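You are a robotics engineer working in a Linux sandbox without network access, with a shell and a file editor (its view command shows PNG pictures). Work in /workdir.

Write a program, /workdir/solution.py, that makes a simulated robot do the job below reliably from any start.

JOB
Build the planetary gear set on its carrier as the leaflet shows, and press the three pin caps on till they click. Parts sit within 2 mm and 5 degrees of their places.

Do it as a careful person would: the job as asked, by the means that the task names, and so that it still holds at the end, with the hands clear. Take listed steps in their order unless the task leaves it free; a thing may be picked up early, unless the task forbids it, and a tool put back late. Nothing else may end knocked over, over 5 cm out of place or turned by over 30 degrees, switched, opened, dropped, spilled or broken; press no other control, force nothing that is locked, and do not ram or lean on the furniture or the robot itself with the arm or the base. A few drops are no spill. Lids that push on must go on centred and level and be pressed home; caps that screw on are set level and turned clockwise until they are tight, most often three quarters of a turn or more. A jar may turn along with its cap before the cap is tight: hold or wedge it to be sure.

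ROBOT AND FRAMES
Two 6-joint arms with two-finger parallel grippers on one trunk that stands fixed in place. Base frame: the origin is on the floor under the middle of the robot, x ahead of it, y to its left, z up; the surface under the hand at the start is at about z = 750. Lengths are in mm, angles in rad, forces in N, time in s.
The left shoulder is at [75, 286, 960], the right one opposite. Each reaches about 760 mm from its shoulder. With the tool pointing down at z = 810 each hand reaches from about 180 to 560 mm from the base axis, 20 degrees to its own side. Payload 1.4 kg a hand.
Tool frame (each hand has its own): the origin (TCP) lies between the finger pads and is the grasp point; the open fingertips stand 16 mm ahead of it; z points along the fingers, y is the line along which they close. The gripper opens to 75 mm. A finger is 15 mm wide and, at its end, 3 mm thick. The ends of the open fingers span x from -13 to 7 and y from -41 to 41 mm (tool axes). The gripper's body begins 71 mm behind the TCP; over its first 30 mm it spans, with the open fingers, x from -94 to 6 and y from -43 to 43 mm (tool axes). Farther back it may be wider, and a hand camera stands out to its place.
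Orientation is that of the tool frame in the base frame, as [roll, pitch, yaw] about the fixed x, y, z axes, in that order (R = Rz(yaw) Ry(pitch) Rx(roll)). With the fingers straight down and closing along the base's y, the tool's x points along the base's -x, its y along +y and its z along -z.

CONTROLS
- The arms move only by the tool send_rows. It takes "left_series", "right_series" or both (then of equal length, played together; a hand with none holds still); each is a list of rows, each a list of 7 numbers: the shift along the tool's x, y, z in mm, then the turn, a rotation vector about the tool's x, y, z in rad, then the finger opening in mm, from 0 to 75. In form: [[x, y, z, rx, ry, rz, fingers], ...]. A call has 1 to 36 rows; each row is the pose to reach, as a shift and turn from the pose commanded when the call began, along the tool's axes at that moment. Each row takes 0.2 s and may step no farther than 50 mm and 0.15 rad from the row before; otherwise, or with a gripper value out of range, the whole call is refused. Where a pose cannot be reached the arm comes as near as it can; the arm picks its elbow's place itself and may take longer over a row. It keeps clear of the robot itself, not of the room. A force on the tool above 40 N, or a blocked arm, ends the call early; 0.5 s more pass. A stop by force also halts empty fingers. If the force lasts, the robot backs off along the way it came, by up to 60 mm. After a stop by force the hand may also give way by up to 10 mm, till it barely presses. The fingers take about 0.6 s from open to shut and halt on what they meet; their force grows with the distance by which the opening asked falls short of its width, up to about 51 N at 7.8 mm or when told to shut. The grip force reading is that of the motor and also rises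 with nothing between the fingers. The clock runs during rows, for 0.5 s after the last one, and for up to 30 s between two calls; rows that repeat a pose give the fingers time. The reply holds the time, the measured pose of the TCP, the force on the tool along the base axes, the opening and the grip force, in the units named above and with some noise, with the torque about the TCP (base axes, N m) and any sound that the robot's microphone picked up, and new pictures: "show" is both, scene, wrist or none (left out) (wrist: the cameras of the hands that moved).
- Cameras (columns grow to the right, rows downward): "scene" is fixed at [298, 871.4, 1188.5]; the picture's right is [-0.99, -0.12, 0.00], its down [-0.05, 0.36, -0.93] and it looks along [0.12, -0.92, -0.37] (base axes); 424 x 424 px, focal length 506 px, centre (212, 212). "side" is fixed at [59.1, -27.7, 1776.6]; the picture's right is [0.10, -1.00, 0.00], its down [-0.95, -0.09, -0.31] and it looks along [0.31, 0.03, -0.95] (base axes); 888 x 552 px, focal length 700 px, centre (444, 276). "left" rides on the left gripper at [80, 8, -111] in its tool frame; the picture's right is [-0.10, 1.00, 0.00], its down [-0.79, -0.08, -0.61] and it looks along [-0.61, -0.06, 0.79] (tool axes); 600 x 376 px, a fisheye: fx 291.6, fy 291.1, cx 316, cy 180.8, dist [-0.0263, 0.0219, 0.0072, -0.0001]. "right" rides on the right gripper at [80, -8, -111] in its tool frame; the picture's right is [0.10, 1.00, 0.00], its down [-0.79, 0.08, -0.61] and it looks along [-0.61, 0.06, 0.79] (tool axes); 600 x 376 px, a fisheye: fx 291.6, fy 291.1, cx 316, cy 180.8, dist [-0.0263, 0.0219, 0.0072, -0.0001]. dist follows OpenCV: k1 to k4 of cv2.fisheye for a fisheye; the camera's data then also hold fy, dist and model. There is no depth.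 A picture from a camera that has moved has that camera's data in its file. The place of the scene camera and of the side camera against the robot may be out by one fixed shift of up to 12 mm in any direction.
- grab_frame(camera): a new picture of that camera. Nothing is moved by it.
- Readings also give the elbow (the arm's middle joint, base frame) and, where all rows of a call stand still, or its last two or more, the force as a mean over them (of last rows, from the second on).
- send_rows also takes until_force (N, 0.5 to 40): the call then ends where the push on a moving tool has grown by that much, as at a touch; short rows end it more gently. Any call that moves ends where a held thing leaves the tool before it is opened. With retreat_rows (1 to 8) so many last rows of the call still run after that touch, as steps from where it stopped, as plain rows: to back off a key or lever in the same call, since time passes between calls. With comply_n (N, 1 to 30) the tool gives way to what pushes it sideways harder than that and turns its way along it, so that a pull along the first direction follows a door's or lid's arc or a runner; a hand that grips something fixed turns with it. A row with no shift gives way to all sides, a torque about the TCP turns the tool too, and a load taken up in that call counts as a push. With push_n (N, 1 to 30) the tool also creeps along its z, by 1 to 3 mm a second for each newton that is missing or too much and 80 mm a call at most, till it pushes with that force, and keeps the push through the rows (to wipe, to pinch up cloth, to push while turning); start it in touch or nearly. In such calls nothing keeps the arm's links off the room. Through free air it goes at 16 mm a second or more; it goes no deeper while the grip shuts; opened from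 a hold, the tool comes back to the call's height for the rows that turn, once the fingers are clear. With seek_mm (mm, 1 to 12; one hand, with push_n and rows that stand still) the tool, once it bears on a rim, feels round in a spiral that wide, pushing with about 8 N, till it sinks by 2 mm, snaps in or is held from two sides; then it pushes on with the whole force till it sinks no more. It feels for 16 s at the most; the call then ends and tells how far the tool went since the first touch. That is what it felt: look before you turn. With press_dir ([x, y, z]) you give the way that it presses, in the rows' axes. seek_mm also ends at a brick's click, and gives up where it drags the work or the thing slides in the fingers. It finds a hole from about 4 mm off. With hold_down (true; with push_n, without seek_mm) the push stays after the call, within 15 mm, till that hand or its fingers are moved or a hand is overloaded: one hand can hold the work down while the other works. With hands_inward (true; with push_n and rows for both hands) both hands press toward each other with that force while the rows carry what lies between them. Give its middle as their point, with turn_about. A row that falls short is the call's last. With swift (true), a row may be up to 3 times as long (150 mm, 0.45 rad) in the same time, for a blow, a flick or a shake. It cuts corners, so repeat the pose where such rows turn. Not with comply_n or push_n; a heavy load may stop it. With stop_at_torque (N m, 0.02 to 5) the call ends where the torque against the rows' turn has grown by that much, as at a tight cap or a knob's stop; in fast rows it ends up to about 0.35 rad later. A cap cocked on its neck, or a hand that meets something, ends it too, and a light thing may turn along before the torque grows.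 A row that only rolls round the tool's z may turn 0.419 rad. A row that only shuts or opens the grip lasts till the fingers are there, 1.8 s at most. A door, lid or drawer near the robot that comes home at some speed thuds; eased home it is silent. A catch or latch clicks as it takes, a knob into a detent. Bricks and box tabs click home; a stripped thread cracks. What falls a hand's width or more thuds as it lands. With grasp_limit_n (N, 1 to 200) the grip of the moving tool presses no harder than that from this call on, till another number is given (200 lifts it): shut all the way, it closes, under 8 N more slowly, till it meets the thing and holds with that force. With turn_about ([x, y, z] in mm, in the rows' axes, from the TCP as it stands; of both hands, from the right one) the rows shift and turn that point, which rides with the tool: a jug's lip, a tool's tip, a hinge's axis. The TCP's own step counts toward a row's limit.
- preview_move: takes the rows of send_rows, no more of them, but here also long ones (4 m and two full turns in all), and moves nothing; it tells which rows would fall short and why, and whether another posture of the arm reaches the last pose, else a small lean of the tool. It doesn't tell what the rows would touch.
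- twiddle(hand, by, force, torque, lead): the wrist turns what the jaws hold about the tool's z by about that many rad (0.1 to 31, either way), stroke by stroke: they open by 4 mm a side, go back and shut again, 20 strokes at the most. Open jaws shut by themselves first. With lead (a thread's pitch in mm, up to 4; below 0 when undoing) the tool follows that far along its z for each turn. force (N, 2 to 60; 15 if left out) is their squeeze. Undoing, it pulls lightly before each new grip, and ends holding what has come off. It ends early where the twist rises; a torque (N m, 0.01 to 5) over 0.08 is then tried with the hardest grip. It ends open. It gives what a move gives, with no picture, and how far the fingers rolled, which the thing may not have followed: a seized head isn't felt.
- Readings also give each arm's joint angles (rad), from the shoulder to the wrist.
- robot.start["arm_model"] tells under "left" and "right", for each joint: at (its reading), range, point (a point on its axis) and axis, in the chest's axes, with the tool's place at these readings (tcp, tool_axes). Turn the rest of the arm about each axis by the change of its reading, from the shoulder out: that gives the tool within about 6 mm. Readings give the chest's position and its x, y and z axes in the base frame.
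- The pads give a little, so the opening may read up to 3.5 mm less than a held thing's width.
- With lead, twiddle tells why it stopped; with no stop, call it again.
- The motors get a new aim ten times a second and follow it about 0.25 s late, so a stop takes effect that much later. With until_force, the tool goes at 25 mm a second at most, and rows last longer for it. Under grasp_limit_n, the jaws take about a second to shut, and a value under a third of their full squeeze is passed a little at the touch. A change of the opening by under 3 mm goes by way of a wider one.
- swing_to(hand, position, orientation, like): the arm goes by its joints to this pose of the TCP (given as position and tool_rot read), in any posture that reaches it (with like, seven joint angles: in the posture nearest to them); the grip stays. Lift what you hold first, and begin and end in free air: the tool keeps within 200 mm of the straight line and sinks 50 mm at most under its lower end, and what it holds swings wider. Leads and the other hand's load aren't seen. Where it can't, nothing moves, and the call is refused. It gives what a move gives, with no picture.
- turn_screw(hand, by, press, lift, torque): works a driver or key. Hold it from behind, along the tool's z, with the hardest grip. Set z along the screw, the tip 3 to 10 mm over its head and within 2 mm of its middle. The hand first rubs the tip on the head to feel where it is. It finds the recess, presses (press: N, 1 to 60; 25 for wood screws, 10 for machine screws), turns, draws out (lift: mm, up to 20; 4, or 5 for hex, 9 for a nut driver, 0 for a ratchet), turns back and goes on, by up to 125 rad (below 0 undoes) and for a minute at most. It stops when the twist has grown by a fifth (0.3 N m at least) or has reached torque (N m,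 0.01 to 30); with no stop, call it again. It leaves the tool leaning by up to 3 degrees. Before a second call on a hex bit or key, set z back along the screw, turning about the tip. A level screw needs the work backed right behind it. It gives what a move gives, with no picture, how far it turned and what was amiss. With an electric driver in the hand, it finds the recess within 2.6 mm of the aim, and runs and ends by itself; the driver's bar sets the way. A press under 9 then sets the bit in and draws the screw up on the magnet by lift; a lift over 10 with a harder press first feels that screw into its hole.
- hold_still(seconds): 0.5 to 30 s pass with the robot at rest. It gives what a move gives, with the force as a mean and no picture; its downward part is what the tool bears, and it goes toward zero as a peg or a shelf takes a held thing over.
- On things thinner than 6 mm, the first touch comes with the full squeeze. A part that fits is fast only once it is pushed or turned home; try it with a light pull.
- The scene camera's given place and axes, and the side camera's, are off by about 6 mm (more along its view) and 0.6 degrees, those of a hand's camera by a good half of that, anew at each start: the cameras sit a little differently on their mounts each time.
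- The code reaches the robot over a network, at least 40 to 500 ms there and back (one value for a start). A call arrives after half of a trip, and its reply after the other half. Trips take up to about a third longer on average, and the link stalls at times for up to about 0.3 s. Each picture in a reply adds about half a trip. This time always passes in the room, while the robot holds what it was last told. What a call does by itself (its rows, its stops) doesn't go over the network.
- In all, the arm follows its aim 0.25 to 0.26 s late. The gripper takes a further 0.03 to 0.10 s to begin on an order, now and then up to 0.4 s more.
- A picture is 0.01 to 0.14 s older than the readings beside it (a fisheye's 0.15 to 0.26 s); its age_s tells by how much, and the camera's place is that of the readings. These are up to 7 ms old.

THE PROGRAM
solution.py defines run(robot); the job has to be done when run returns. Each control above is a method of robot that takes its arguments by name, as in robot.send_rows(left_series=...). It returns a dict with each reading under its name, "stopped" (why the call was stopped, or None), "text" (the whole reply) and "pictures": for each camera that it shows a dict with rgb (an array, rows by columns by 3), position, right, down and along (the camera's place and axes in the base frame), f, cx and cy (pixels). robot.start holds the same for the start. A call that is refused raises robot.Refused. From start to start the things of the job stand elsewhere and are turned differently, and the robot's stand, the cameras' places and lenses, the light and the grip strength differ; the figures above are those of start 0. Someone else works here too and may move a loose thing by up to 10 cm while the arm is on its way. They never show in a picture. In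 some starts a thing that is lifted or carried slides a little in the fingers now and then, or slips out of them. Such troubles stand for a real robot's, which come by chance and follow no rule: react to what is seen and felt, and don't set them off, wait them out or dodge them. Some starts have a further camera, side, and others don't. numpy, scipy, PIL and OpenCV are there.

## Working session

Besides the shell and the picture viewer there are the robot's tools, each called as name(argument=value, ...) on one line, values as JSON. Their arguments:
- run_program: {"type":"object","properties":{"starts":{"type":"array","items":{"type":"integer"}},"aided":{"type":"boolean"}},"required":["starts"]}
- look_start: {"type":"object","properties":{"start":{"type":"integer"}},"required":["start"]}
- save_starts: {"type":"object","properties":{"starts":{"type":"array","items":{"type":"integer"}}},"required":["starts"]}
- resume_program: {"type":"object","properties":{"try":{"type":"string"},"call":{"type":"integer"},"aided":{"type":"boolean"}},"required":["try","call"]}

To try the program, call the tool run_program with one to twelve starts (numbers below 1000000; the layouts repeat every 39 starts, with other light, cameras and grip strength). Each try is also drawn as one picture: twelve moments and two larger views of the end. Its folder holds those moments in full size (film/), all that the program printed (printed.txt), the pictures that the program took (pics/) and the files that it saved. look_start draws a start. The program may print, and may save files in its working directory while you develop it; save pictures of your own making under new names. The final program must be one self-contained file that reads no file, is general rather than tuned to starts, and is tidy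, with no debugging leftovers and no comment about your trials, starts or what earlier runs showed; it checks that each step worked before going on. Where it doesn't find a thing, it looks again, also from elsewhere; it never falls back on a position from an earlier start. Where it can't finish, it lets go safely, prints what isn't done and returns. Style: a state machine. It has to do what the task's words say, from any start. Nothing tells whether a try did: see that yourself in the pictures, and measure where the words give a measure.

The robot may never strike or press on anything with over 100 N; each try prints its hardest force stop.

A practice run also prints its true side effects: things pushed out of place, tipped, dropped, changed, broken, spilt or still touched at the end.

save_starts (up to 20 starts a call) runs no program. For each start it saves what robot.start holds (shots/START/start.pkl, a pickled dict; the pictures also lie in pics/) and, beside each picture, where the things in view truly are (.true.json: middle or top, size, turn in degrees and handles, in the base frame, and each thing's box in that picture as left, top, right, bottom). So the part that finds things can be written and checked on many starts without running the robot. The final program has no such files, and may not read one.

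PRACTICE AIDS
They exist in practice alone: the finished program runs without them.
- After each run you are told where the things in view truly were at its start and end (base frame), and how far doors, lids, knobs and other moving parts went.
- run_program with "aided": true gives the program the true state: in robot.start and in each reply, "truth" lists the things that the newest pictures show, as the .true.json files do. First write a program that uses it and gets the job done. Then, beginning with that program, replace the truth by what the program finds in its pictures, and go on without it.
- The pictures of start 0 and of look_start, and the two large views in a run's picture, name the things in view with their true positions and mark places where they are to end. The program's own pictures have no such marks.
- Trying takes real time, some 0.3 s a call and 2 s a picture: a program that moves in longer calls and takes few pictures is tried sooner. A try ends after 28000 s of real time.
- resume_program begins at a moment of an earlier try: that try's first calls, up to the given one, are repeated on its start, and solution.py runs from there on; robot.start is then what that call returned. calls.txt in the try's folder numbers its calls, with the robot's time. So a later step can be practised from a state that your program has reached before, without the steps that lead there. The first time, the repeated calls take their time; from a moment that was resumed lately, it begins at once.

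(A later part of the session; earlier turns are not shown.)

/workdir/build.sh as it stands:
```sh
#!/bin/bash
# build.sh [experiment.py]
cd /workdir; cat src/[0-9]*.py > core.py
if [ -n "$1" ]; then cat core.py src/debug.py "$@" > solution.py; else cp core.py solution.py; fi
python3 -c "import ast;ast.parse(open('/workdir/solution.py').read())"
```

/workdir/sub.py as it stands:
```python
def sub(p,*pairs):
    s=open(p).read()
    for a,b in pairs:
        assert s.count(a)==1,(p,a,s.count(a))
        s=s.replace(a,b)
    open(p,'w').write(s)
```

```bash
cd /workdir; cat src/50_arm.py src/55_scout.py
```

```text
# ---------------------------------------------------------------- an arm

SHOULDER_ROOM = 70.0        # the robot keeps a hand this far from the axis of its own shoulder
OPEN_HAND = hand_points(FULL_OPEN)
STIFFNESS = np.array([80, 80, 80, 10, 10, 10]) * 1000.0      # of the joints, N mm per rad
ELBOW_SWAY = 0.014          # the most that the elbow of a stretched arm may turn per mm of sway


def under_stand(reading):
    """By how much a tool pose would have to rise for the hand to keep clear of the robot's stand."""
    points = carry(reading, OPEN_HAND)
    return np.max(STAND_TOP - points[points[:, 0] < STAND_FRONT, 2], initial=0.0)


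class Setback(Exception):
    """A step did not work out; it may be tried again."""


class Arm:
    """One arm, moved by true poses: its readings corrected by the world's calibration.

    Its aim is the pose commanded, reckoned as the reading that this would lead to in free air.
    """

    def __init__(self, robot, hand, world):
        self.robot, self.hand, self.world = robot, hand, world
        self.chain = Chain(robot.start, hand)
        self.drift, self.sway_angle, self.clicked = np.zeros(6), 0.0, False
        self._note(robot.start)
        self.aim, self.order, self.barred = self.reading, FULL_OPEN, []
        lens = robot.start["pictures"][hand]
        axes = Rotation.from_matrix(np.transpose([lens["right"], lens["down"], lens["along"]])).as_matrix()
        self.given_mount = world.mounts[hand] = inverse(self.reading) @ frame(axes, lens["position"])

    def _note(self, reply):
        axes = Rotation.from_euler("xyz", reply[self.hand + "_tool_rot"]).as_matrix()
        self.reading = frame(axes, reply[self.hand + "_position"])
        self.angles = np.array(reply[self.hand + "_joint angles"])[Chain.JOINTS]
        self.opening = reply[self.hand + "_width"]
        self.force = np.array(reply[self.hand + "_contact_force"])
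        self.clicked |= any(word in str(reply.get("heard", "")) for word in ("snap", "click"))

    def effects(self, angles):
        """How the errors of joints, base and tool change the tool's pose."""
        pose, by_joints = self.chain.forward(angles)
        by_base = np.vstack([lever(pose[:3, 3] - self.chain.base)[0], np.eye(6)[3:]])
        return np.hstack([by_joints, by_base, np.kron(np.eye(2), pose[:3, :3])])

    def error(self, angles):
        return self.effects(angles) @ self.world.errors[self.hand] + self.drift

    @property
    def pose(self):
        return nudged(self.reading, self.error(self.angles))

    def angles_for(self, goal):
        """The joint readings at which the tool is truly at goal, or None."""
        angles = self.chain.solve(goal)
        for _ in range(2):
            if angles is not None:
                angles = self.chain.solve(nudged(goal, -self.error(angles)), angles)
        return angles

    def slack(self, goal):
        return self.chain.slack(self.angles_for(goal))

    def reaches(self, goal, slack):
        """Whether the tool gets there with the hand clear of the robot's stand and of the arm's own shoulder."""
        if self.slack(goal) < slack or any(stride(goal, barred, 10) < 2 for barred in self.barred):
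            return False
        reading = self.reading_for(goal)
        return not under_stand(reading) and length((carry(reading, OPEN_HAND) - self.chain.base)[:, :2]).min() > SHOULDER_ROOM

    def overhead(self, pose, height):
        """The joint readings for a pose raised to a height, and drawn in if that is too far; or None."""
        inwards = unit((self.chain.base - pose[:3, 3]) * [1, 1, 0])
        for back in (0, 15, 30, 50, 70):
            angles = self.angles_for(shifted(pose, back * inwards + max(0.0, height - pose[2, 3]) * UP))
            if self.chain.slack(angles) > 0.02:
                return angles
        return None

    def reading_for(self, goal):
        angles = self.angles_for(goal)
        if angles is None:
            raise Setback("a pose is out of reach")
        return self.chain.forward(angles)[0]

    def send(self, aims, **options):
        """Play these commanded poses and return the last reply."""
        aims = [pose for last, aim in zip([self.aim, *aims], aims) for pose in straight(last, aim, 45)]
        for first in range(0, len(aims), 36):
            batch = aims[first:first + 36]
            rows = [[*map(float, change_to(inverse(self.aim) @ aim, np.eye(4))), self.order] for aim in batch]
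            reply = self.robot.send_rows(**{self.hand + "_series": rows}, **options)
            self._note(reply)
            self.aim = batch[-1]
            if reply["stopped"] or ("out of reach" in reply["text"] and stride(self.aim, self.reading, 20) > 1):
                self.aim = self.reading
                raise Setback(reply["stopped"] or "the arm did not get there")
        return reply

    def line_to(self, aim, pace):
        return straight(self.aim, aim, pace)

    def shift(self, offset, pace):
        self.send(self.line_to(shifted(self.aim, offset), pace))

    def relax(self, weight=0.0, point=FINGERTIP):
        """Take the load off whatever the tool bears on, all but the weight of a part that it is about to let go."""
        level = self.reading
        self.send(self.line_to(self.pushing(level, -weight * UP, point), 12))
        self.aim = level

    def pushing(self, reading, force, point):
        """The aim at which a point of the tool, held up at this reading, pushes with a force."""
        pose, slopes = self.chain.forward(self.angles)
        torques = slopes.T @ np.r_[force, np.cross(pose[:3, :3] @ point, force)]
        return self.chain.forward(self.angles + torques / STIFFNESS)[0] @ inverse(pose) @ reading

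    def softness(self, point):
        """How far the aim has to sink for each newton of a push straight down."""
        return self.reading[2, 3] - self.pushing(self.reading, -UP, point)[2, 3]

    def swayed(self, aim, row, sway):
        """A row's aim, swaying through the middle in ever new directions to free the joints from their friction."""
        self.sway_angle += 17 * DEG
        way = polar(1, self.sway_angle)
        elbow = abs(np.linalg.solve(self.chain.forward(self.angles)[1], np.r_[way, 0, 0, 0])[2])
        return shifted(aim, way * sway * np.sin(row * np.pi / 3) / max(1.0, elbow / ELBOW_SWAY))

    def wiggle(self, aim, sway=2.0):
        change = change_to(aim, self.aim)
        self.send([self.swayed(nudged(self.aim, change * row / 12), row, sway) for row in range(1, 13)])

    def descend(self, goal, free=0.0, push=3.0, sway=2.0, point=FINGERTIP):
        """Wiggle down to goal, or until a point of the tool bears on something with push newtons.

        Down to the height free over goal nothing is in the way, and the aim learns from what
        the readings miss it by. Returns the height over goal at which it ends.
        """
        wanted = self.reading_for(goal)
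        height = self.reading[2, 3] - wanted[2, 3]
        lag = 0.0 if height > free else max(0.0, self.reading[2, 3] - self.aim[2, 3])
        while height > 0.8 and lag < (push - 0.3) * self.softness(point):
            step = np.clip(height - free if height > free + 2.5 else height, 2.5, 7.0)
            if lag > 3:
                step = min(step, push * self.softness(point) - lag + 1)
            aim = raised(wanted, self.aim[2, 3] - wanted[2, 3] - step)
            if lag > 3 and height < free + 2.5:
                aim = self.pushing(raised(wanted, height), -UP * (lag + step) / self.softness(point), point)
            self.wiggle(aim, sway)
            steering, before, height = height > free + 0.5, height, self.reading[2, 3] - wanted[2, 3]
            lag = max(0.0, lag + step - (before - height))
            if steering:
                lag = 0.0 if before - height > 0.85 * step else np.clip(self.reading[2, 3] - self.aim[2, 3], 0, lag)
            if steering and lag < 2:
                self.aim = nudged(self.aim, change_to(raised(self.reading, -lag), self.aim) * [0.7, 0.7, 1, 0.7, 0.7, 0.7])
            note("descend", change_to(self.reading, wanted)[:3], change_to(self.reading, wanted)[3:] / DEG, "lead", change_to(self.aim, self.reading)[:3], "lag %.1f" % lag, self.force)
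        return height

    def rock(self, goal, point, tilt, twist):
        """Bear down on a part that is held up over goal, tilting it round and round. Returns its height afterwards."""
        wanted = self.reading_for(goal)
        level = raised(wanted, self.reading[2, 3] - wanted[2, 3])
        pivot, start, aims = carry(level, point), self.sway_angle, []
        for row in range(1, 25):
            turn = polar(tilt * min(3, row, 24 - row) / 3, start + row * np.pi / 6, twist * np.sin(row * np.pi / 6))
            for share in (1, 0.6, 0.3, 0):
                aim = self.pushing(frame(spin(share * turn), pivot) @ frame(at=-pivot) @ level, -3 * UP, point)
                if self.chain.slack(self.chain.solve(aim, self.angles)) > 0.02:
                    break
            aims.append(self.swayed(aim, row, 5))
        self.send(aims)
        note("rock", change_to(self.reading, wanted)[:3], change_to(self.reading, wanted)[3:] / DEG, "lead", change_to(self.aim, self.reading)[:3], self.force)
        return self.reading[2, 3] - wanted[2, 3]

    def swing(self, stops, pace):
        """The rows' poses from one set of joint readings to another, without a dip and over the stand."""
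        poses = [self.chain.forward(angles)[0] for angles in np.linspace(*stops, 81)]
        floor, index = np.linspace(poses[0][2, 3], poses[-1][2, 3], 81), np.arange(81)
        needs = [max(under_stand(pose), z - pose[2, 3]) for pose, z in zip(poses, floor)]
        poses = [raised(pose, np.max(needs - 2.0 * abs(index - k))) for k, pose in enumerate(poses)]
        rows = np.cumsum([0] + [stride(b, a, pace) for a, b in zip(poses, poses[1:])])
        return [poses[k] for k in np.searchsorted(rows, np.linspace(0, rows[-1], int(rows[-1]) + 2) - 1e-9)]

    def travel(self, goal, height, pace=35):
        """Go to a pose by way of the given height, swinging by the joints up there."""
        if length(self.aim[:3, 3] - self.reading[:3, 3]) > 12:
            self.relax()
        stops = [self.angles if self.pose[2, 3] > height else self.overhead(self.pose, height)]
        self.drift = np.zeros(6)
        stops.append(self.overhead(goal, height))
        if any(angles is None for angles in stops):
            raise Setback("the way is out of reach")
        swing = self.swing(stops, pace)
        self.barred.append(goal)
        self.send(self.line_to(swing[0], pace) + swing[1:] + straight(swing[-1], self.reading_for(goal), pace))
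        self.barred.pop()

    def grip(self, opening):
        self.order = float(np.clip(opening, 0, FULL_OPEN))
        self.send([self.aim] * 2)

    def look(self):
        """A new picture, and the shot that its sightings go into."""
        return self.view_of(self.send([self.aim], show="wrist")["pictures"][self.hand])

    def view_of(self, picture):
        axes = Rotation.from_matrix(np.transpose([picture["right"], picture["down"], picture["along"]])).as_matrix()
        self.reading = frame(axes, picture["position"]) @ inverse(self.given_mount)
        shot = Shot(self.hand, self.reading, self.effects(self.angles))
        return View(picture, self.pose, self.world.mounts[self.hand], self.opening), shot


# ---------------------------------------------------------------- looking around

WORKPLACE = np.array([420.0, 65.0, TABLE + DISC_HEIGHT])      # where the hands first look for the carrier
CALIBRATION_VIEWS = ((330, 0, 0), (260, 0, 0), (240, 50, 0), (240, -50, 0), (250, 20, 30), (250, -20, 25),
                     (300, 30, 0), (300, -30, 0), (300, 0, 20))                   # distance, askew, least lean
SURVEY_ROWS = ((150, 0), (255, 0), (350, 8), (395, 25))       # the camera's x and the hand's lean
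SURVEY_LINES = {"left": (60, 240, 420), "right": (0, -160, -330)}
TRACKING = spread_of(4, 3, 1 * DEG, 1.5 * DEG)                # how far off the carrier may appear


def viewpoint(arm, eye, heading, lean):
    axes = tool_axes(heading, lean)
    return frame(axes, eye - axes @ arm.world.mounts[arm.hand][:3, 3])


def vantage(arm, target, distance, askew=0.0, least_lean=0, floor=SAFE_HEIGHT):
    """The reachable tool pose with a view of a point that is most like the one asked for, or None."""
    out = target - arm.chain.base
    for turn, lean in product((0, 40, -40, 80, -80), least_lean + np.r_[0:41:5, -10, -20]):
        heading, slant = np.arctan2(out[1], out[0]) + askew + turn * DEG, (lean + 23) * DEG
        pose = viewpoint(arm, target - distance * polar(np.sin(slant), heading, -np.cos(slant)), heading, lean * DEG)
        pose = raised(pose, max(0.0, floor - pose[2, 3], under_stand(shifted(pose, [-20, 0, -20]))))
        if past_stand(target - [18, 0, 0], carry(pose, arm.given_mount[:3, 3])) and arm.reaches(pose, 0.08):
            return pose
    return None


def top_view(view):
    """The top view of the piece of table that a view shows best."""
    height = view.eye[2] - TABLE
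    ahead = unit(view.camera[:2, 2])
    return TopView(view, view.eye[:2] + 0.65 * height * ahead, int(min(0.95 * height, 240)))


def track_carrier(view, carrier, kind, pose):
    """Fit the carrier, behind a part at this pose; it may have been turned a little on its stand."""
    shape, spread, blockers = carrier.shape, TRACKING, [(pose, kind.solids)]
    fit = fit_shape(view, shape, carrier.pose, spread, 8, blockers)
    if kind is CAP:
        shape, spread = shape.core, spread_of(3, 1, 0.3 * DEG, 2 * DEG)
        fit = fit_shape(view, shape, fit.pose, spread, 6, blockers)
    pose = best_turn(view, shape, fit.pose, 12, blockers)
    if abs(wrapped(yaw_of(pose) - yaw_of(fit.pose))) > 1 * DEG:
        turned = fit_shape(view, shape, pose, spread, 2, blockers)
        if turned.support > max(0.4, fit.support + 0.1):
            return turned
    return fit


def take_bearings(arm, view, carrier, kind, pose):
    """Tell the hand's place from how a view shows the carrier. Returns the carrier's fit."""
    fit = track_carrier(view, carrier, kind, pose)
    note("carrier", change_to(fit.pose, carrier.pose)[:3], change_to(fit.pose, carrier.pose)[3:] / DEG, "%.2f %.2f" % (fit.support, fit.seen))
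    angle = wrapped(yaw_of(fit.pose) - yaw_of(carrier.pose))
    if abs(angle) > 1.5 * DEG and fit.good(0.4, 0.1):
        say("carrier turned %.1f" % (angle / DEG))
        arm.world.turn(carrier, angle)
    if fit.good(0.3, 0.1):
        arm.drift = arm.drift + change_to(carrier.pose @ inverse(fit.pose) @ view.tool, view.tool)
    return fit


def learn_from(arm, view, shot):
    """Adjust map and calibration to a new shot, and take its drift as the arm's."""
    world = arm.world
    world.shots.append(shot)
    world.adjust()
    if any(part.trusted for part, _, _ in shot.sights):
        arm.drift = shot.drift
    view.tool = arm.pose


def observe(arm):
    """Take a picture and bring the map up to date with it. Returns the parts that it shows."""
    world = arm.world
    view, shot = arm.look()
    top, carrier, shown = top_view(view), world.of_kind(CARRIER)[0], {}
    fit = fit_shape(view, carrier.shape, carrier.pose, TRACKING, 8)
    items = []
    if fit.good(0.5, 0.3):
        world.add_sight(shot, view, carrier, fit.pose)
        items.append((carrier.shape, fit.pose, "%.2f" % fit.support))
    for kind, fit in detect(top, KINDS[1:], [(carrier.shape, carrier.pose)]):
        if length(fit.pose[:2, 3] - carrier.place) < 80:
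            continue
        items.append((kind, fit.pose, "%s %.2f" % (kind.name[:3], fit.support)))
        sight = fit.pose[:3, 3] - view.eye
        part = next((p for p in world.of_kind(kind) if p not in shown and
                     length(np.cross(unit(sight), p.pose[:3, 3] - view.eye)) < 5 + 0.035 * length(sight)), None)
        if part is None:
            part = Part(kind, upright([*fit.pose[:2, 3], TABLE], yaw_of(fit.pose)))
            world.parts.append(part)
        else:
            part.trusted = True
        world.add_sight(shot, view, part, fit.pose)
        shown[part] = min(1.0, (fit.support - 0.42) / 0.22)
    keep("observe", view, *items)
    for part in world.standing():
        weight = min(2.0, (280 / length(part.pose[:3, 3] - view.eye)) ** 2)
        if part in shown:
            part.belief = min(part.belief + weight * shown[part], 4.0)
        elif part is not carrier and top.would_show(part):
            part.belief -= 0.6 * weight
            part.present = part.belief > 0
    learn_from(arm, view, shot)
    world.mat.note(view, top.cues)
    return shown


def calibrate_camera(arm, views):
    """Set the camera's place on the hand by where its pictures show the open fingers."""
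    lens = dict(views[0].lens, rgb=np.mean([view.rgb for view in views], 0))
    fit = fit_fingers(View(lens, np.eye(4), arm.given_mount, views[0].opening))
    note("mount", arm.hand, fit.pose[:3, 3], fit.support)
    if fit.support > 0.45:
        views[-1].mount = arm.world.mounts[arm.hand] = inverse(fit.pose) @ arm.given_mount


def calibrate_arm(arm, carrier):
    """View the carrier from several sides, finding it first if need be. Returns it."""
    world, views, sightings = arm.world, [], 0
    arm.order = FULL_OPEN
    for index, (distance, askew, lean) in enumerate(CALIBRATION_VIEWS):
        target = carrier.pose[:3, 3] if carrier else WORKPLACE + polar(70.0 * (index > 0), 2.4 * index)
        pose = vantage(arm, target, distance if sightings else 330, askew * DEG, lean, SAFE_HEIGHT + 20)
        if pose is None or sightings == 6:
            continue
        arm.travel(pose, SAFE_HEIGHT + 20)
        view, shot = arm.look()
        views.append(view)
        calibrate_camera(arm, views)
        found = detect(TopView(view, target[:2], 130 if sightings else 200), [CARRIER])
        note("calib", arm.hand, index, [(f.pose[:3, 3], f.support) for _, f in found])
        keep("calib", view, *[(CARRIER, f.pose, "%.2f" % f.support) for _, f in found])
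        for _, fit in found[:1]:
            if carrier is None:
                carrier = Part(CARRIER, upright([*fit.pose[:2, 3], rest_height(CARRIER)], yaw_of(fit.pose)), 9, trusted=True)
                world.parts.append(carrier)
            world.add_sight(shot, view, carrier, fit.pose)
            learn_from(arm, view, shot)
            sightings += 1
    if sightings < 2:
        raise Setback("the carrier is not in sight")
    return carrier


def survey_side(arm, round_=0):
    """Observe the arm's half of the table; each round looks from other places."""
    shift = polar(45.0 * (round_ > 0), 2.4 * round_, -12.0 * round_)
    arm.order = FULL_OPEN
    for line, y in enumerate(SURVEY_LINES[arm.hand]):
        for x, lean in SURVEY_ROWS[::1 if line % 2 else -1]:
            pose = viewpoint(arm, shift + [x, y, 1000], 0, lean * DEG)
            if arm.reaches(pose, 0.05):
                arm.travel(pose, SAFE_HEIGHT)
                observe(arm)
```

```bash
cd /workdir; cat src/60_plan.py src/70_handle.py
```

```text
# ---------------------------------------------------------------- choosing a grip

LEANS = np.array([0, 10, -10, 20, -20, 30, -30, 40, 50, 52]) * DEG
AROUND = np.arange(0, 360, 10) * DEG
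CARRY_HEIGHT = 852.0                       # nothing on the table reaches so high
HOVER = 56.0                               # height over its seat at which a part arrives
HANDOVER = np.array([320.0, 20.0])         # a place that both arms reach well
STOP_COST = 3.0
FINGER_ROOM = 5.0                          # gap on either side of a part between open fingers


@dataclass(frozen=True)
class Grip:
    """A way of standing the hand over an upright part."""
    kind: Kind
    lean: float
    heading: float
    side: int = 0           # on which side of the tool the axis of a part gripped aside lies
    cost: float = 0.0

    def pose(self, part_pose):
        """The tool's pose; the part's axis crosses the pads where they reach lowest."""
        hold, axes = self.kind.hold, tool_axes(self.heading, self.lean)
        overlap = min(3.0, 0.75 * (self.kind.height - hold.tips))
        slope, way = abs(np.tan(self.lean)) + 1e-6, 1 if self.lean >= 0 else -1
        ahead = way * np.clip(overlap * (1 / slope - slope) / 2, 0, 7)
        corner = carry(upright(part_pose[:3, 3], self.heading), [-ahead, -self.side * hold.aside, hold.tips])
        return frame(axes, corner - axes @ (FINGERTIP * [way, 1, 1]))

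    @property
    def carry_height(self):
        """The tool's height at which both it and the part clear everything."""
        return max(SAFE_HEIGHT, CARRY_HEIGHT + self.kind.hold.sag + self.pose(np.eye(4))[2, 3])


def crowding(world, points, obstacles):
    """A cost for hand points that come close to parts, to the stand or to anything else on the table."""
    gaps = [solid.clearance(carry(inverse(part.pose), points)) for part in obstacles for solid in part.shape.solids]
    gaps.append(max(-2.0, world.mat.clearance(points)))
    return float(np.sum(np.maximum(0, 1 - np.array(gaps) / 7) ** 2) * 4 + 50 * (min(gaps[:-1], default=1) < 0.5))


def grips_at(arm, kind, part_pose, lean, side, headings, obstacles):
    """The grips at a place that the arm can reach, the roomiest first."""
    points = hand_points(kind.hold.width + 2 * FINGER_ROOM)
    near = [part for part in obstacles if length(part.place - part_pose[:2, 3]) < part.kind.radius + 170]
    out = part_pose[:3, 3] - arm.chain.base
    grips = []
    for heading in headings:
        askew = abs(wrapped(heading - np.arctan2(out[1], out[0])))
        if askew < 105 * DEG:
            grip = Grip(kind, lean, heading, side)
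            pose = grip.pose(part_pose)
            cost = crowding(arm.world, carry(pose, points), near) + 0.3 * askew ** 2
            cost += 12 * (not past_stand(part_pose[:3, 3] - [8, 0, 0], carry(raised(pose, 25), arm.given_mount[:3, 3])))
            cost += 6 * sum(length(place - part_pose[:2, 3]) < 12 and abs(wrapped(heading - failed)) < 25 * DEG
                            for place, failed in arm.world.failures)
            grips.append(replace(grip, cost=cost))
    for grip in sorted(grips, key=lambda grip: grip.cost):
        pose = grip.pose(part_pose)
        above = [raised(pose, 38)]
        if part_pose[2, 3] > TABLE + 25:
            above = [raised(pose, HOVER), raised(replace(grip, lean=lean - 7 * DEG).pose(part_pose), 25)]
        if grip.cost < 40 and arm.reaches(pose, 0.1) and arm.overhead(pose, grip.carry_height) is not None:
            postures = [arm.angles_for(high) for high in above]
            if min(map(arm.chain.slack, postures)) > 0.03:
                yield replace(grip, cost=grip.cost + (max(0.0, EASY_ELBOW - postures[0][2]) / 0.2) ** 2)


@dataclass
class Route:
    """How one arm takes a part from where it is to a goal: its seat, or a stop on the table."""
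    arm: Arm
    pick: Grip
    put: Grip
    goal: np.ndarray
    cost: float

    @property
    def final(self):
        return self.goal[2, 3] > TABLE + 1


def plan_route(arms, part, goal):
    """The best route of one of the arms for a part to the goal pose, or None."""
    kind, final, best = part.kind, goal[2, 3] > TABLE + 1, None
    turned, slant = final and kind is SPIDER, part.slant
    uphill = np.arctan2(slant[0], -slant[1]) + np.array([0, 180, 10, 190, -10, 170]) * DEG
    approaches = uphill if part.aslant else AROUND
    for lean, arm, side in product(LEANS, arms, (-1, 1) if kind.hold.aside else (0,)):
        awkward = (lean / ((15 if final else 25) * DEG)) ** 2 + (lean < 0)
        if best and best.cost < awkward:
            continue
        obstacles = [other for other in arm.world.standing() if other is not part and other.belief > 1]
        for pick in islice(grips_at(arm, kind, part.pose, lean, side, approaches, obstacles), 12 if turned else 1):
            headings = pick.heading + yaw_of(goal) - yaw_of(part.pose) + np.arange(3) * 2 * np.pi / 3 if turned else AROUND
            for put in islice(grips_at(arm, kind, goal, lean, side, headings, obstacles), 1):
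                cost = awkward + pick.cost + put.cost
                if not best or cost < best.cost:
                    best = Route(arm, pick, put, goal, cost)
    return best


def free_spots(world, kind, near):
    """Poses on the table where a part can be set down with room around it, the handiest first."""
    places = np.stack(np.meshgrid(np.arange(260.0, 500, 12), np.arange(-300.0, 400, 12)), -1).reshape(-1, 2)
    gaps = [length(places - part.place) - part.kind.radius - 20 * (part.kind is CARRIER) for part in world.standing()]
    room = np.min(gaps + [world.mat.at(world.mat.room, places)], 0) - kind.radius
    score = np.where(room > 14, np.minimum(room, 40) - length(places - near) / 8, -np.inf)
    while np.isfinite(score.max()):
        place = places[score.argmax()]
        yield upright([*place, TABLE])
        score[length(places - place) < 70] = -np.inf


def plan(arms, part, seat):
    """The route straight to the seat or, where that is awkward, to a stop on the way."""
    world = arms[0].world
    world.mat.refresh(world.standing())
    direct = None if part.kind is WASHER and part.perched else plan_route(arms, part, seat)
    if direct and (part.handed or direct.cost < STOP_COST + 1):
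        return direct
    for spot in islice(free_spots(world, part.kind, HANDOVER), 6):
        first = plan_route(arms, part, spot)
        second = first and plan_route(arms, replace(part, pose=spot, normals=[]), seat)
        if second:
            return direct if direct and direct.cost < first.cost + STOP_COST + second.cost else first
    return direct


# ---------------------------------------------------------------- handling a part

SEATED = 4.0                # a part that stops this near its seat is on it
SNAP_LIMIT = 17.0           # the hardest push on a cap
CLEAR_SIGHT = 0.5           # support of a fit that needs no second look
ATTEMPTS = ((0, 0, 0), (0, 0, 1), (2, 0, -1), (-2, 0, 0.5), (0, 1.5, -0.5), (0, -1.5, 0))   # ahead, aside, share of the twist


@dataclass
class Load:
    """A part in the fingers."""
    arm: Arm
    kind: Kind
    grip: Grip
    expected: np.ndarray    # its pose in the tool's frame, from where the fingers closed
    held: np.ndarray        # the same, from pictures
    support: float = 0.1    # of the fit that this rests on

    def still_there(self):
        return abs(self.arm.opening - self.kind.hold.width + 1) < 4

    def check(self):
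        if not self.still_there():
            raise Setback(f"the {self.kind.name} has slipped out")

    def tool_for(self, grip, pose, height=0.0, turn=0.0):
        """The tool's pose that brings the part to this height over a pose."""
        heading = grip.heading + turn
        if self.kind is SPIDER and pose[2, 3] > TABLE + 1:
            heading -= wrapped(yaw_of(frame(tool_axes(grip.heading, grip.lean)) @ self.held) - yaw_of(pose), 2 * np.pi / 3)
        axes = tool_axes(heading, grip.lean)
        return frame(axes, pose[:3, 3] + height * UP - axes @ self.held[:3, 3])

    def gauge(self, view=None):
        """See how the part lies in the fingers, unless an earlier picture has shown that clearly."""
        if self.support < CLEAR_SIGHT:
            view = view or self.arm.look()[0]
            fit = fit_shape(view, self.kind, view.tool @ self.expected, spread_of(2, 0.2, 0.7 * DEG, 2 * DEG), 8)
            moved = change_to(inverse(view.tool) @ fit.pose, self.expected)
            note("gauge", moved[:3], moved[3:] / DEG, "%.2f %.2f" % (fit.support, fit.seen)); keep("gauge " + self.kind.name, view, (self.kind, fit.pose, "%.2f" % fit.support))
            if fit.support > self.support + 0.15:
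                self.held, self.support = inverse(view.tool) @ fit.pose, fit.support

    def watch(self, carrier=None):
        """See whether the part has slid down in the fingers and, in the same picture, where the hand is over the carrier."""
        self.check()
        kind, view = self.kind, self.arm.look()[0]
        self.gauge(view)
        pose, spread = view.tool @ self.held, spread_of(0.3, 2, 0.7 * DEG, 1 * DEG)
        slides = np.arange(0, np.clip(kind.height - kind.hold.tips - 3, 1, 10), 3)
        fits = [fit_shape(view, kind, raised(pose, -slide), spread, 2) for slide in slides]
        fit = max(fits, key=lambda fit: fit.support - 0.12 * (pose[2, 3] - fit.pose[2, 3] > 3.5))
        items = [(self.kind, fit.pose, "%.2f" % fit.support)]
        note("held", " ".join("%.1f:%.2f" % (f.pose[2, 3] - pose[2, 3], f.support) for f in fits), change_to(fit.pose, pose)[:2], change_to(fit.pose, pose)[3:] / DEG)
        if fit.support > 0.18 and pose[2, 3] - fit.pose[2, 3] > 3.5:
            self.held, self.support = inverse(view.tool) @ fit.pose, fit.support
            say("SLID")
        if carrier:
            fit = take_bearings(self.arm, view, carrier, kind, view.tool @ self.held)
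            items.append((carrier.shape, fit.pose, "%.2f" % fit.support))
        keep("held " + self.kind.name, view, *items)
        if carrier and fit.seen > 0.1 and fit.support < 0.15:
            raise Setback("the carrier is not where it was")

    def release(self):
        self.arm.relax(self.kind.hold.weight * self.still_there(), self.held[:3, 3])
        self.arm.grip(max(self.kind.hold.width, self.arm.opening) + 8)


def pick_up(arm, grip, part):
    """Close the fingers on a part where a last look shows it."""
    kind = part.kind
    seen = part.pose if part.perched else upright([*part.place, TABLE], yaw_of(part.pose))
    arm.order = kind.hold.width + 2 * FINGER_ROOM
    arm.travel(raised(grip.pose(seen), kind.height - kind.hold.tips + 17 + 12 * part.aslant), SAFE_HEIGHT)
    if not part.aslant:
        view, _ = arm.look()
        fit = fit_shape(view, kind, seen, spread_of(4, 0.5, 0.5 * DEG, 3 * DEG), 10)
        keep("pre " + kind.name, view, (kind, fit.pose, "%.2f" % fit.support))
        note("pregrasp", kind.name, change_to(fit.pose, seen)[:3], "%.2f %.2f" % (fit.support, fit.seen))
        if fit.support < 0.22:
            raise Setback(f"the {kind.name} is no longer there")
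        seen = upright([*fit.pose[:2, 3], seen[2, 3]], yaw_of(fit.pose))
    goal = grip.pose(seen)
    if kind is WASHER:
        left = arm.descend(raised(goal, -6), free=10, push=2.5, sway=1.2) - 6
        note("table touched at %.2f" % left)
    elif arm.descend(goal, sway=1.5) > 4:
        raise Setback(f"the fingers met something on their way round the {kind.name}")
    held = inverse(arm.pose) @ seen
    held[1, 3] = grip.side * kind.hold.aside
    if kind is RING:
        held[0, 3] = (inverse(goal) @ seen)[0, 3] - 4
    load = Load(arm, kind, grip, held, held)
    arm.grip(0)
    note("gripped", arm.opening, change_to(arm.pose, goal)[:3], "held", load.held[:3, 3])
    if not load.still_there():
        load.release()
        raise Setback(f"the fingers did not close on the {kind.name}")
    if kind is not CAP:     # which cannot be told from its shadow until it is lifted
        load.gauge()
    return load


def set_down(load, grip, spot):
    """Stand the part on the table. Returns its pose."""
    arm = load.arm
    arm.travel(load.tool_for(grip, spot, 22 + load.kind.hold.sag), grip.carry_height)
    load.watch()
    arm.descend(load.tool_for(grip, spot, -6), free=10, push=2, sway=1.2, point=load.held[:3, 3])
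    load.check()
    pose = arm.pose @ load.held
    load.release()
    return upright([*pose[:2, 3], TABLE], yaw_of(pose))


def feel_for_pin(load, hover):
    """Push a part with a wide bore against the pin inside it from three sides. Returns how far off the pin is."""
    arm, point = load.arm, load.held[:3, 3]
    arm.descend(hover, free=11, point=point)
    wanted, places = arm.reading_for(hover), []
    for way in polar(1, np.arange(3) * 2 * np.pi / 3):
        arm.wiggle(arm.pushing(shifted(wanted, 4 * way), 1.2 * way - UP, point))
        places.append(carry(arm.reading, point) - carry(wanted, point))
    note("felt", *places, np.mean(places, 0))
    return np.mean(places, 0) * [1, 1, 0]


def lower(load, goal, free):
    """Lower the part towards a goal, rocking it wherever it is held up. Returns the height at which it ends."""
    arm, point, hold, stalls = load.arm, load.held[:3, 3], load.kind.hold, 0
    height = arm.descend(goal, free, point=point)
    while height > SEATED + 3 and stalls < 2:
        say("  blocked at %.1f" % (height - 3), change_to(arm.pose, raised(goal, 3))[:2])
        before, height = height, arm.rock(goal, point, hold.tilt * DEG, hold.twist * DEG)
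        if height < before - 2.5:
            height = arm.descend(goal, np.inf, point=point)
        else:
            stalls += 1
    load.check()
    return height


def press(load):
    """Push a cap down until it clicks. Returns whether it did."""
    arm = load.arm
    level = arm.reading
    for force in np.arange(6, SNAP_LIMIT, 2.5):
        if not arm.clicked:
            arm.send(arm.line_to(arm.pushing(level, -force * UP, load.held[:3, 3]), 3))
            note("press", force, arm.pose[:3, 3], arm.force)
    return arm.clicked


def insert(load, grip, carrier, step):
    """Lower the part onto its seat; where it does not go in, lift it and try a little aside."""
    arm, kind, entry = load.arm, load.kind, step.entry - step.seat[2]
    arm.travel(load.tool_for(grip, carrier.pose @ upright(step.seat), min(HOVER, entry + 34)), grip.carry_height)
    arm.clicked = False
    for ahead, aside, turn in ATTEMPTS:
        load.watch(carrier)
        arm.descend(load.tool_for(grip, carrier.pose @ upright(step.seat), entry + 8))
        load.watch(carrier)
        seat, turn = carrier.pose @ upright(step.seat), turn * kind.hold.twist * DEG
        target, free = shifted(seat, spin(grip.heading * UP) @ [ahead, aside, 0]), entry + 4
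        if kind is PLANET:
            target, free = shifted(seat, feel_for_pin(load, load.tool_for(grip, seat, 23, turn))), np.inf
        goal = load.tool_for(grip, target, -3, turn)
        height = lower(load, goal, free) - 3
        say("  lowered to %.1f" % height, change_to(arm.pose, load.tool_for(grip, seat, 0, turn))[:3], arm.force)
        if height < SEATED and (kind is not CAP or press(load)):
            return
        arm.relax()
        arm.wiggle(raised(arm.aim, entry + 20 + kind.hold.sag - height))
    raise Setback(f"the {kind.name} does not go in")


def on_seat(arm, carrier, step):
    """Whether a new picture shows the step's part on its seat. A planet is known by the washer that it hides."""
    kind, view = step.kind, arm.look()[0]
    base = take_bearings(arm, view, carrier, kind, carrier.pose @ upright(step.seat))
    seat = base.pose @ upright(step.seat)
    if kind is PLANET:
        washer = carry(seat, polar(10.3, AROUND))
        orange = sample(view.cues()[..., TopView.ORANGE], view.project(washer))
        note("seated?", kind.name, "base %.2f" % base.support, "shown %.2f orange %.2f" % (view.shows(washer).mean(), np.mean(orange > 0.5)))
        keep("after " + kind.name, view, (carrier.shape, base.pose), (kind, seat))
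        return view.shows(washer).mean() > 0.6 and np.mean(orange > 0.5) < 0.1
    fit = fit_shape(view, kind, seat, spread_of(0.3, 1.5, 0.5 * DEG, 1 * DEG), 2, [(base.pose, carrier.shape.solids)])
    note("seated?", kind.name, "base %.2f" % base.support, "%.1f:%.2f %.2f" % (fit.pose[2, 3] - seat[2, 3], fit.support, fit.seen))
    keep("after " + kind.name, view, (carrier.shape, base.pose), (kind, fit.pose, "%.2f" % fit.support))
    return fit.support > 0.25 and fit.pose[2, 3] - seat[2, 3] < SEATED


def ring_offset(arm, carrier):
    """How far a new picture shows the ring off the carrier's axis, and the direction in which that is surest."""
    view, shape = arm.look()[0], carrier.shape
    pose = take_bearings(arm, view, carrier, RING, carrier.pose).pose
    ring = fit_shape(view, replace(shape, edges=RING.edges), pose, TRACKING, 7)
    core = fit_shape(view, shape.core, ring.pose, spread_of(3, 0.02, 0.01 * DEG, 2 * DEG), 7)
    note("ring off", (ring.pose - core.pose)[:2, 3], "%.2f %.2f" % (ring.support, core.support), unit(np.cross(UP, view.eye - pose[:3, 3])))
    keep("ring off", view, (shape.core, core.pose), (RING, ring.pose))
    if ring.support < 0.3 or core.support < 0.2:
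        raise Setback("the ring cannot be measured")
    return (ring.pose - core.pose)[:3, 3] * [1, 1, 0], unit(np.cross(UP, view.eye - pose[:3, 3]))


def measure_ring(arm, carrier):
    """The ring's offset from the carrier's axis, as seen from two sides."""
    weights, total = 1e-3 * np.eye(3), np.zeros(3)
    for askew in (45, -45):
        pose = vantage(arm, carrier.pose[:3, 3] + RING.height * UP, 220, askew * DEG)
        if pose is not None:
            arm.travel(pose, SAFE_HEIGHT)
            offset, across = ring_offset(arm, carrier)
            weight = np.outer(across, across) + 0.2 * np.eye(3)
            weights, total = weights + weight, total + weight @ offset
    return np.linalg.solve(weights, total)


def push_ring(arm, carrier, offset, force):
    """Push the ring back from the side where it stands out, with the back of a finger. Returns whether the arm gets there."""
    way = unit(offset)
    beside = shifted(carrier.pose, offset + 19 * way + 4 * UP)
    grips = [replace(grip, cost=grip.cost + (lean / (25 * DEG)) ** 2) for lean, side in product(LEANS, (-1, 1))
             for grip in grips_at(arm, RING, beside, lean, side, [np.arctan2(way[1], way[0]) + side * np.pi / 2], [])]
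    if not grips:
        return False
    start = min(grips, key=lambda grip: grip.cost).pose(beside)
    arm.order = 0.0
    arm.travel(raised(start, 28), SAFE_HEIGHT)
    if arm.descend(start, sway=1.5) > 5:
        raise Setback("the fingers met something beside the ring")
    back, touch = arm.aim, arm.reading_for(shifted(start, -offset - 10 * way))
    arm.send(arm.line_to(arm.pushing(touch, -force * way, FINGERTIP), 2))
    note("pushed", change_to(arm.reading, touch)[:3], "way", way, "lead", change_to(arm.aim, arm.reading)[:3], arm.force)
    arm.send(arm.line_to(back, 4))
    arm.shift(40 * UP, 8)
    arm.grip(FULL_OPEN)
    return True
```

```bash
cd /workdir; cat src/80_job.py src/debug.py dev_run.py vtest.py
```

```text
# ---------------------------------------------------------------- the job

PATIENCE = 10               # setbacks borne in one step
MISSES = 6                  # parts of the map that may fail to show before the table is surveyed anew
SURVEYS = 3                 # such surveys for one step
CENTRED = 1.35              # how far off the carrier's axis the ring may stay
RING_PUSHES = (5, 7, 7, 9)  # the forces with which it is brought there


class Job:
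    """The state machine: each state is a method that returns the next one."""

    def __init__(self, robot):
        self.robot, self.world = robot, World()
        self.arms = [Arm(robot, hand, self.world) for hand in HANDS]
        self.steps, self.pushes, self.parked, self.clues = list(LEAFLET), list(RING_PUSHES), [], []
        self.setbacks = self.misses = self.surveys = 0
        self.carrier = self.part = self.route = self.load = None

    def run(self):
        state = resumed(self) or self.calibrate
        while state:
            try:
                checkpoint(self, state)
                state = state()
            except (Setback, self.robot.Refused, np.linalg.LinAlgError) as trouble:
                print("Setback:", trouble); note("SETBACK", trouble)
                self.setbacks += 1
                state = self.recover if self.setbacks < PATIENCE + 3 else self.give_up if self.setbacks < PATIENCE + 6 else None

    @property
    def seat(self):
        return self.carrier.pose @ upright(self.steps[0].seat)

    def park(self, arm):
        if arm not in self.parked:
            side = 1 if arm.hand == "left" else -1
            arm.travel(frame(tool_axes(side * 30 * DEG, 10 * DEG), [280, side * 420, 1000]), SAFE_HEIGHT)
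            self.parked.append(arm)

    def use(self, arm):
        """Clear the way for this arm."""
        for other in self.arms:
            if other is not arm:
                self.park(other)
        self.parked = [other for other in self.parked if other is not arm]
        return arm

    def look_at(self, arm, target, distance, askew=0.0):
        """Observe a point from above, if the arm can. Returns the parts that it saw."""
        pose = vantage(arm, target, distance, askew)
        if pose is None:
            return []
        self.use(arm).travel(pose, SAFE_HEIGHT)
        if arm.order < FULL_OPEN:
            arm.grip(FULL_OPEN)
        return observe(arm)

    def all_found(self, kind):
        return sum(part.belief > 1 for part in self.world.of_kind(kind)) >= sum(step.kind is kind for step in self.steps)

    # ------------------------------------------------------------ states

    def calibrate(self):
        for arm in self.arms:
            self.carrier = calibrate_arm(self.use(arm), self.carrier)
        return self.survey

    def survey(self):
        for arm in reversed(self.arms):
            survey_side(self.use(arm), self.surveys)
        for p in sorted(self.world.standing(), key=lambda p: p.kind.name): note("map", p.kind.name, p.pose[:3, 3], "%.1f" % p.belief, p.slant / DEG)
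        return self.choose

    def choose(self):
        """Settle on the part for the next step."""
        if not self.steps:
            return self.finish
        if self.setbacks >= PATIENCE:
            return self.give_up
        if self.clues:
            return self.search
        for self.part in self.world.of_kind(self.steps[0].kind) if self.misses < MISSES else ():
            self.route = plan(self.arms, self.part, self.seat)
            if self.route:
                return self.inspect
        self.misses, self.surveys = 0, self.surveys + 1
        say("SURVEY for", self.steps[0].kind.name)
        return self.survey if self.surveys <= SURVEYS else self.give_up

    def search(self):
        """Look round the place where a part was lost."""
        target = np.array([*self.clues.pop(), TABLE])
        say("SEARCH", self.steps[0].kind.name, target)
        arm = min(self.arms, key=lambda arm: length(target - arm.chain.base) - 80 * (arm not in self.parked))
        for distance, askew in ((300, 0), (260, 45), (260, -45)):
            if not self.all_found(self.steps[0].kind):
                self.look_at(arm, target, distance, askew * DEG)
        return self.choose

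    def inspect(self):
        """Make sure from close by that the part is what and where the map says; a washer's slant takes two views."""
        part, arm, sightings = self.part, self.route.arm, 0
        for askew in (0, 40, -40):
            sightings += part in self.look_at(arm, part.pose[:3, 3], 215, askew * DEG)
            sure = sightings > (part.kind is WASHER) and part.belief > 1.5
            if sure or not part.present:
                break
        note("inspected", part.kind.name, part.pose[:3, 3], "%.1f" % part.belief, part.slant / DEG, sightings)
        self.route = sure and plan(self.arms, part, self.seat)
        if self.route:
            return self.pick
        say("not confirmed", part.kind.name, part.place, "%.1f" % part.belief, sightings)
        part.present, self.clues, self.misses = False, [part.place], self.misses + 1
        return self.choose

    def pick(self):
        r = self.route
        say("STEP", 15 - len(self.steps), self.part.kind.name, self.part.pose[:3, 3], r.arm.hand, "lean %.0f pick %.0f put %.0f" % (r.pick.lean / DEG, r.pick.heading / DEG, r.put.heading / DEG), "cost %.1f" % r.cost, "" if r.final else "via %s" % r.goal[:2, 3])
        arm, part = self.use(self.route.arm), self.part
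        self.world.failures.append((part.place, self.route.pick.heading))
        self.load = pick_up(arm, self.route.pick, part)
        part.present = False
        self.world.mat.vacate(part)
        arm.relax()
        arm.shift(25 * UP, 6)
        self.load.check()
        self.load.gauge()
        return self.place if self.route.final else self.set_aside

    def set_aside(self):
        pose = set_down(self.load, self.route.put, self.route.goal)
        self.world.parts.append(Part(self.load.kind, pose, belief=5, handed=True))
        self.load = None
        return self.choose

    def place(self):
        load, arm, step = self.load, self.load.arm, self.steps[0]
        self.world.failures.append((self.seat[:2, 3], self.route.put.heading))
        insert(load, self.route.put, self.carrier, step)
        load.release()
        self.load = None
        arm.shift((step.entry - step.seat[2] + 20) * UP, 8)
        return self.check

    def check(self):
        """See that the part has stayed on its seat, from other sides if need be."""
        step, arm = self.steps[0], self.route.arm
        arm.grip(FULL_OPEN)
        seen = on_seat(arm, self.carrier, step)
        for askew in (0, 50, -50):
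            pose = None if seen else vantage(arm, self.seat[:3, 3], 190, askew * DEG)
            if pose is not None:
                say("CHECK AGAIN")
                arm.travel(pose, SAFE_HEIGHT)
                seen = on_seat(arm, self.carrier, step)
        if not seen:
            self.clues = [self.carrier.place]
            raise Setback(f"the {step.kind.name} has not stayed on its seat")
        self.carrier.build_on(self.steps.pop(0))
        self.world.failures.clear()
        self.setbacks = self.misses = self.surveys = 0
        return self.centre if step.kind is RING else self.choose

    def centre(self):
        """The ring has play in its teeth: push it back while it lies off the carrier's axis."""
        offset = measure_ring(self.use(self.route.arm), self.carrier)
        say("RING", offset)
        if length(offset) < CENTRED:
            return self.choose
        if self.pushes:
            force = self.pushes.pop(0)
            for arm in sorted(self.arms, key=lambda arm: arm in self.parked):
                if push_ring(self.use(arm), self.carrier, offset, force):
                    return self.centre
        print(f"The ring stays {length(offset):.1f} mm off the carrier's axis")
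        return self.choose

    def recover(self):
        """Get a hand that still holds its part rid of it, and begin the step anew."""
        load = self.load
        if load and load.still_there():
            load.arm.relax()
            self.world.mat.refresh(self.world.standing())
            for spot in islice(free_spots(self.world, load.kind, self.part.place), 12):
                for grip in grips_at(load.arm, load.kind, spot, load.grip.lean, load.grip.side, AROUND, self.world.standing()):
                    self.route = Route(load.arm, load.grip, grip, spot, 0)
                    return self.set_aside
            raise Setback(f"there is no place for the {load.kind.name}")
        if load:
            self.clues, self.load = [self.part.place, load.arm.pose[:2, 3]], None
        for arm in self.arms:
            if not arm.order:
                arm.grip(arm.opening + 2 * FINGER_ROOM)
        return self.choose if self.carrier else self.calibrate

    def give_up(self):
        if self.load:
            load, self.load = self.load, None
            load.arm.descend(raised(load.arm.pose, TABLE - load.arm.pose[2, 3]), free=np.inf)
            load.release()
        return self.finish

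    def finish(self):
        for arm in self.arms:
            self.park(arm)


def run(robot):
    job = Job(robot)
    job.run()
    for step in job.steps:
        print(f"Not done: a {step.kind.name} is not in its place")


# ---- development hooks
import pickle, time, io, os
LOG = []
np.set_printoptions(precision=2, suppress=True, linewidth=170)
def bare(lens): return {k: v for k, v in lens.items() if k != 'rgb'}
class Spy:
    def __init__(s, r): s.r = r; s.start = r.start; s.Refused = r.Refused; s.n = 0
    def __getattr__(s, name):
        f = getattr(s.r, name)
        def call(**kw):
            o = f(**kw); s.n += 1
            for pic in o.get('pictures', {}).values(): pic['sum'] = int(pic['rgb'].sum(dtype=np.int64))
            LOG.append(dict(name=name, kw=kw, o=dict(o, pictures={k: bare(v) for k, v in o.get('pictures', {}).items()}), n=s.n, t=time.time()))
            extra = [l for l in o.get('text', '').split('\n') if not l.startswith(('time:', 'left_', 'right_', 'chest', 'left joints', 'right joints')) and l.strip()]
            if extra: note('   ', {k: v for k, v in kw.items() if 'series' not in k}, ' | '.join(extra)[:200])
            return o
        return call
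def _names():
    g = globals(); d = {id(v): k for k, v in g.items() if isinstance(v, (type, Kind)) and k[0] != '_' and getattr(v, '__module__', __name__) == __name__}
    d.update({id(s): ('step', i) for i, s in enumerate(LEAFLET)}); return d
def dump(obj, path):
    names = _names()
    class P(pickle.Pickler):
        def persistent_id(s, o):
            if isinstance(o, Spy): return 'ROBOT'
            return names.get(id(o))
    with open(path, 'wb') as f: P(f, 2).dump(obj)
def load(path, robot=None):
    class U(pickle.Unpickler):
        def persistent_load(s, k):
            if k == 'ROBOT': return robot
            if isinstance(k, tuple): return LEAFLET[k[1]]
            return globals()[k]
    return U(open(path, 'rb')).load()
VIEWS = []
def keep(tag, view, *items):
    """Remember a view with the shapes fitted in it."""
    VIEWS.append(dict(tag=tag, lens=bare(view.lens), tool=view.tool.copy(), mount=view.mount, opening=view.opening, items=list(items), n=LOG[-1]['n'] if LOG else 0))
def save(**kw): dump(dict(LOG=LOG, VIEWS=VIEWS, **kw), 'log.pkl')
NOTES = []
def note(*a, show=False):
    t = ' '.join(str(x) for x in a); t = '%d %s' % (LOG[-1]['n'] if LOG else 0, t)
    with open('notes.txt', 'a') as f: f.write(t + '\n')
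    if show: print(t)
def say(*a): note('*', *a)
CK = None
def checkpoint(job, state):
    note('STATE', state.__name__)
    if state.__name__ in ('choose', 'place'): dump((job, state.__name__), 'ck_%d.pkl' % job.robot.n)
CK = None
def checkpoint(job, state):
    note('STATE', state.__name__)
    if state.__name__ in ('choose', 'place', 'centre'): dump((job, state.__name__), 'ck_%d.pkl' % job.robot.n)
def resumed(job): return getattr(job, job.resume) if hasattr(job, 'resume') else None
def run(robot):
    robot = Spy(robot); t = time.time()
    try:
        if CK:
            job, job.resume = load(CK, robot); robot.n = int(CK.split('_')[-1][:-4])
        else:
            job = Job(robot)
        job.run()
    finally:
        save(start=dict(robot.start, pictures={k: bare(v) for k, v in robot.start['pictures'].items()}), world=job.world); print('left to do', len(job.steps), 'real %.0f' % (time.time() - t))
from lib import *
import lib
G=vantage.__globals__
def setup(s,seed):
    st=pickle.load(open(f'shots/{s}/start.pkl','rb'));W=World();rng=np.random.default_rng(seed)
    for h in HANDS: W.errors[h]=rng.normal(size=18)*W.ERROR_SPREAD*.9
    W.mat.bare=np.ones_like(W.mat.bare);W.mat.bare[0]=0;W.mat.refresh([])
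    return W,[Arm(Fake(st),h,W) for h in HANDS]
far=set()
for s in range(39):
    for k,c,yaw,tilt in truth(s):
        d=min(length(np.array(c[:2])-[75,y]) for y in (286,-286))
        if d>585: far.add((round(d),s,k.name,*map(int,c[:2])))
far=sorted(far)[::-1];print(len(far),far[:14])
K={k.name:k for k in KINDS}
for lim in (0.35,0.55):
    G['STRAIGHTEST_ELBOW']=lim
    out=[]
    for d,s,k,x,y in far[:8]:
        r=''
        for seed in range(5):
            W,arms=setup(0,seed);p=Part(K[k],upright([x,y,750]),4);W.parts.append(p)
            ro=plan_route(arms,p,upright([320,20,750]))
            r+=' %s%d/%d'%(ro.arm.hand[0],ro.pick.lean/DEG,sum(vantage(ro.arm,p.pose[:3,3],215,a*DEG) is not None for a in (0,40,-40))) if ro else ' NONE'
        print(lim,d,k,x,y,r,flush=True)
    W,arms=setup(0,1)
    print([[int(a.reaches(viewpoint(a,np.array([x,y,1000.]),0,l*DEG),.05)) for x,l in SURVEY_ROWS] for a in arms for y in SURVEY_LINES[a.hand]])
    for c in ((545,115),(545,15),(495,15),(395,15),(395,165)):
        print(c,[[int(vantage(a,np.array([*c,799.]),220,k*DEG) is not None) for k in (45,-45)]+[int(vantage(a,np.array([*c,780.]),d,k*DEG,l,892) is not None) for d,k,l in CALIBRATION_VIEWS] for a in arms])
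```

```bash
cd /workdir; cp -r src src_025pre; python3 - <<'E'
from sub import sub
sub('src/55_scout.py',("np.r_[0:41:5, -10, -20]","np.r_[0:56:5, -10, -20]"))
E
./build.sh dev_run.py; sed -i 's/for lim in (0.35,0.55)/for lim in (0.55,)/' vtest.py; OMP_NUM_THREADS=1 timeout 500 python3 vtest.py
```

```text
17 [(669, 26, 'cap', 715, -92), (650, 12, 'cap', 720, -206), (634, 27, 'cap', 648, 15), (623, 27, 'cap', 643, -31), (619, 32, 'bearing', 671, 119), (617, 35, 'cap', 647, -56), (611, 35, 'bearing', 620, -10), (608, 36, 'planet', 639, 58), (602, 32, 'bearing', 665, 167), (600, 34, 'cap', 609, -12), (596, 28, 'planet', 627, -60), (593, 33, 'planet', 660, -189), (593, 33, 'cap', 599, -8), (588, 38, 'cap', 615, 54)]
0.55 669 cap 715 -92  r52/3 r52/3 r52/3 r52/3 r52/3
0.55 650 cap 720 -206  r50/3 r50/3 r50/3 r50/3 r50/3
0.55 634 cap 648 15  r50/3 l50/3 r50/3 r50/3 r50/3
0.55 623 cap 643 -31  r40/3 r50/3 r40/3 r40/3 r40/3
0.55 619 bearing 671 119  l40/3 l40/3 l40/3 l40/3 l40/3
0.55 617 cap 647 -56  r40/3 r40/3 r40/3 r40/3 r40/3
0.55 611 bearing 620 -10  r40/3 r40/3 r40/3 r40/3 r40/3
0.55 608 planet 639 58  l40/3 l40/3 l40/3 l40/3 l40/3
[[1, 1, 1, 1], [1, 1, 1, 1], [1, 1, 1, 1], [1, 1, 0, 0], [1, 1, 1, 1], [1, 1, 1, 1]]
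(545, 115) [[1, 1, 1, 1, 1, 1, 1, 1, 1, 1, 1], [1, 1, 1, 1, 1, 1, 1, 1, 1, 1, 1]]
(545, 15) [[1, 1, 1, 1, 1, 1, 1, 1, 1, 1, 1], [1, 1, 1, 1, 1, 1, 1, 1, 1, 1, 1]]
(495, 15) [[1, 1, 1, 1, 1, 1, 1, 1, 1, 1, 1], [1, 1, 1, 1, 1, 1, 1, 1, 1, 1, 1]]
(395, 15) [[1, 1, 1, 1, 1, 1, 1, 1, 1, 1, 1], [1, 1, 1, 1, 1, 1, 1, 1, 1, 1, 1]]
(395, 165) [[1, 1, 1, 1, 1, 1, 1, 1, 1, 1, 1], [1, 1, 1, 1, 1, 1, 1, 1, 1, 1, 1]]/workdir/core.py:739: RuntimeWarning: overflow encountered in multiply
  self.room, self.depth = (self.CELL * cv2.distanceTransform(mask, cv2.DIST_L2, 3) for mask in (known, 1 - known))
```

```bash
cd /workdir; echo "CENTRED = 0.7" > cfg_push.py; ./build.sh dev_run.py cfg_push.py; tail -3 solution.py
```

```text
    finally:
        save(start=dict(robot.start, pictures={k: bare(v) for k, v in robot.start['pictures'].items()}), world=job.world); print('left to do', len(job.steps), 'real %.0f' % (time.time() - t))
CENTRED = 0.7
```

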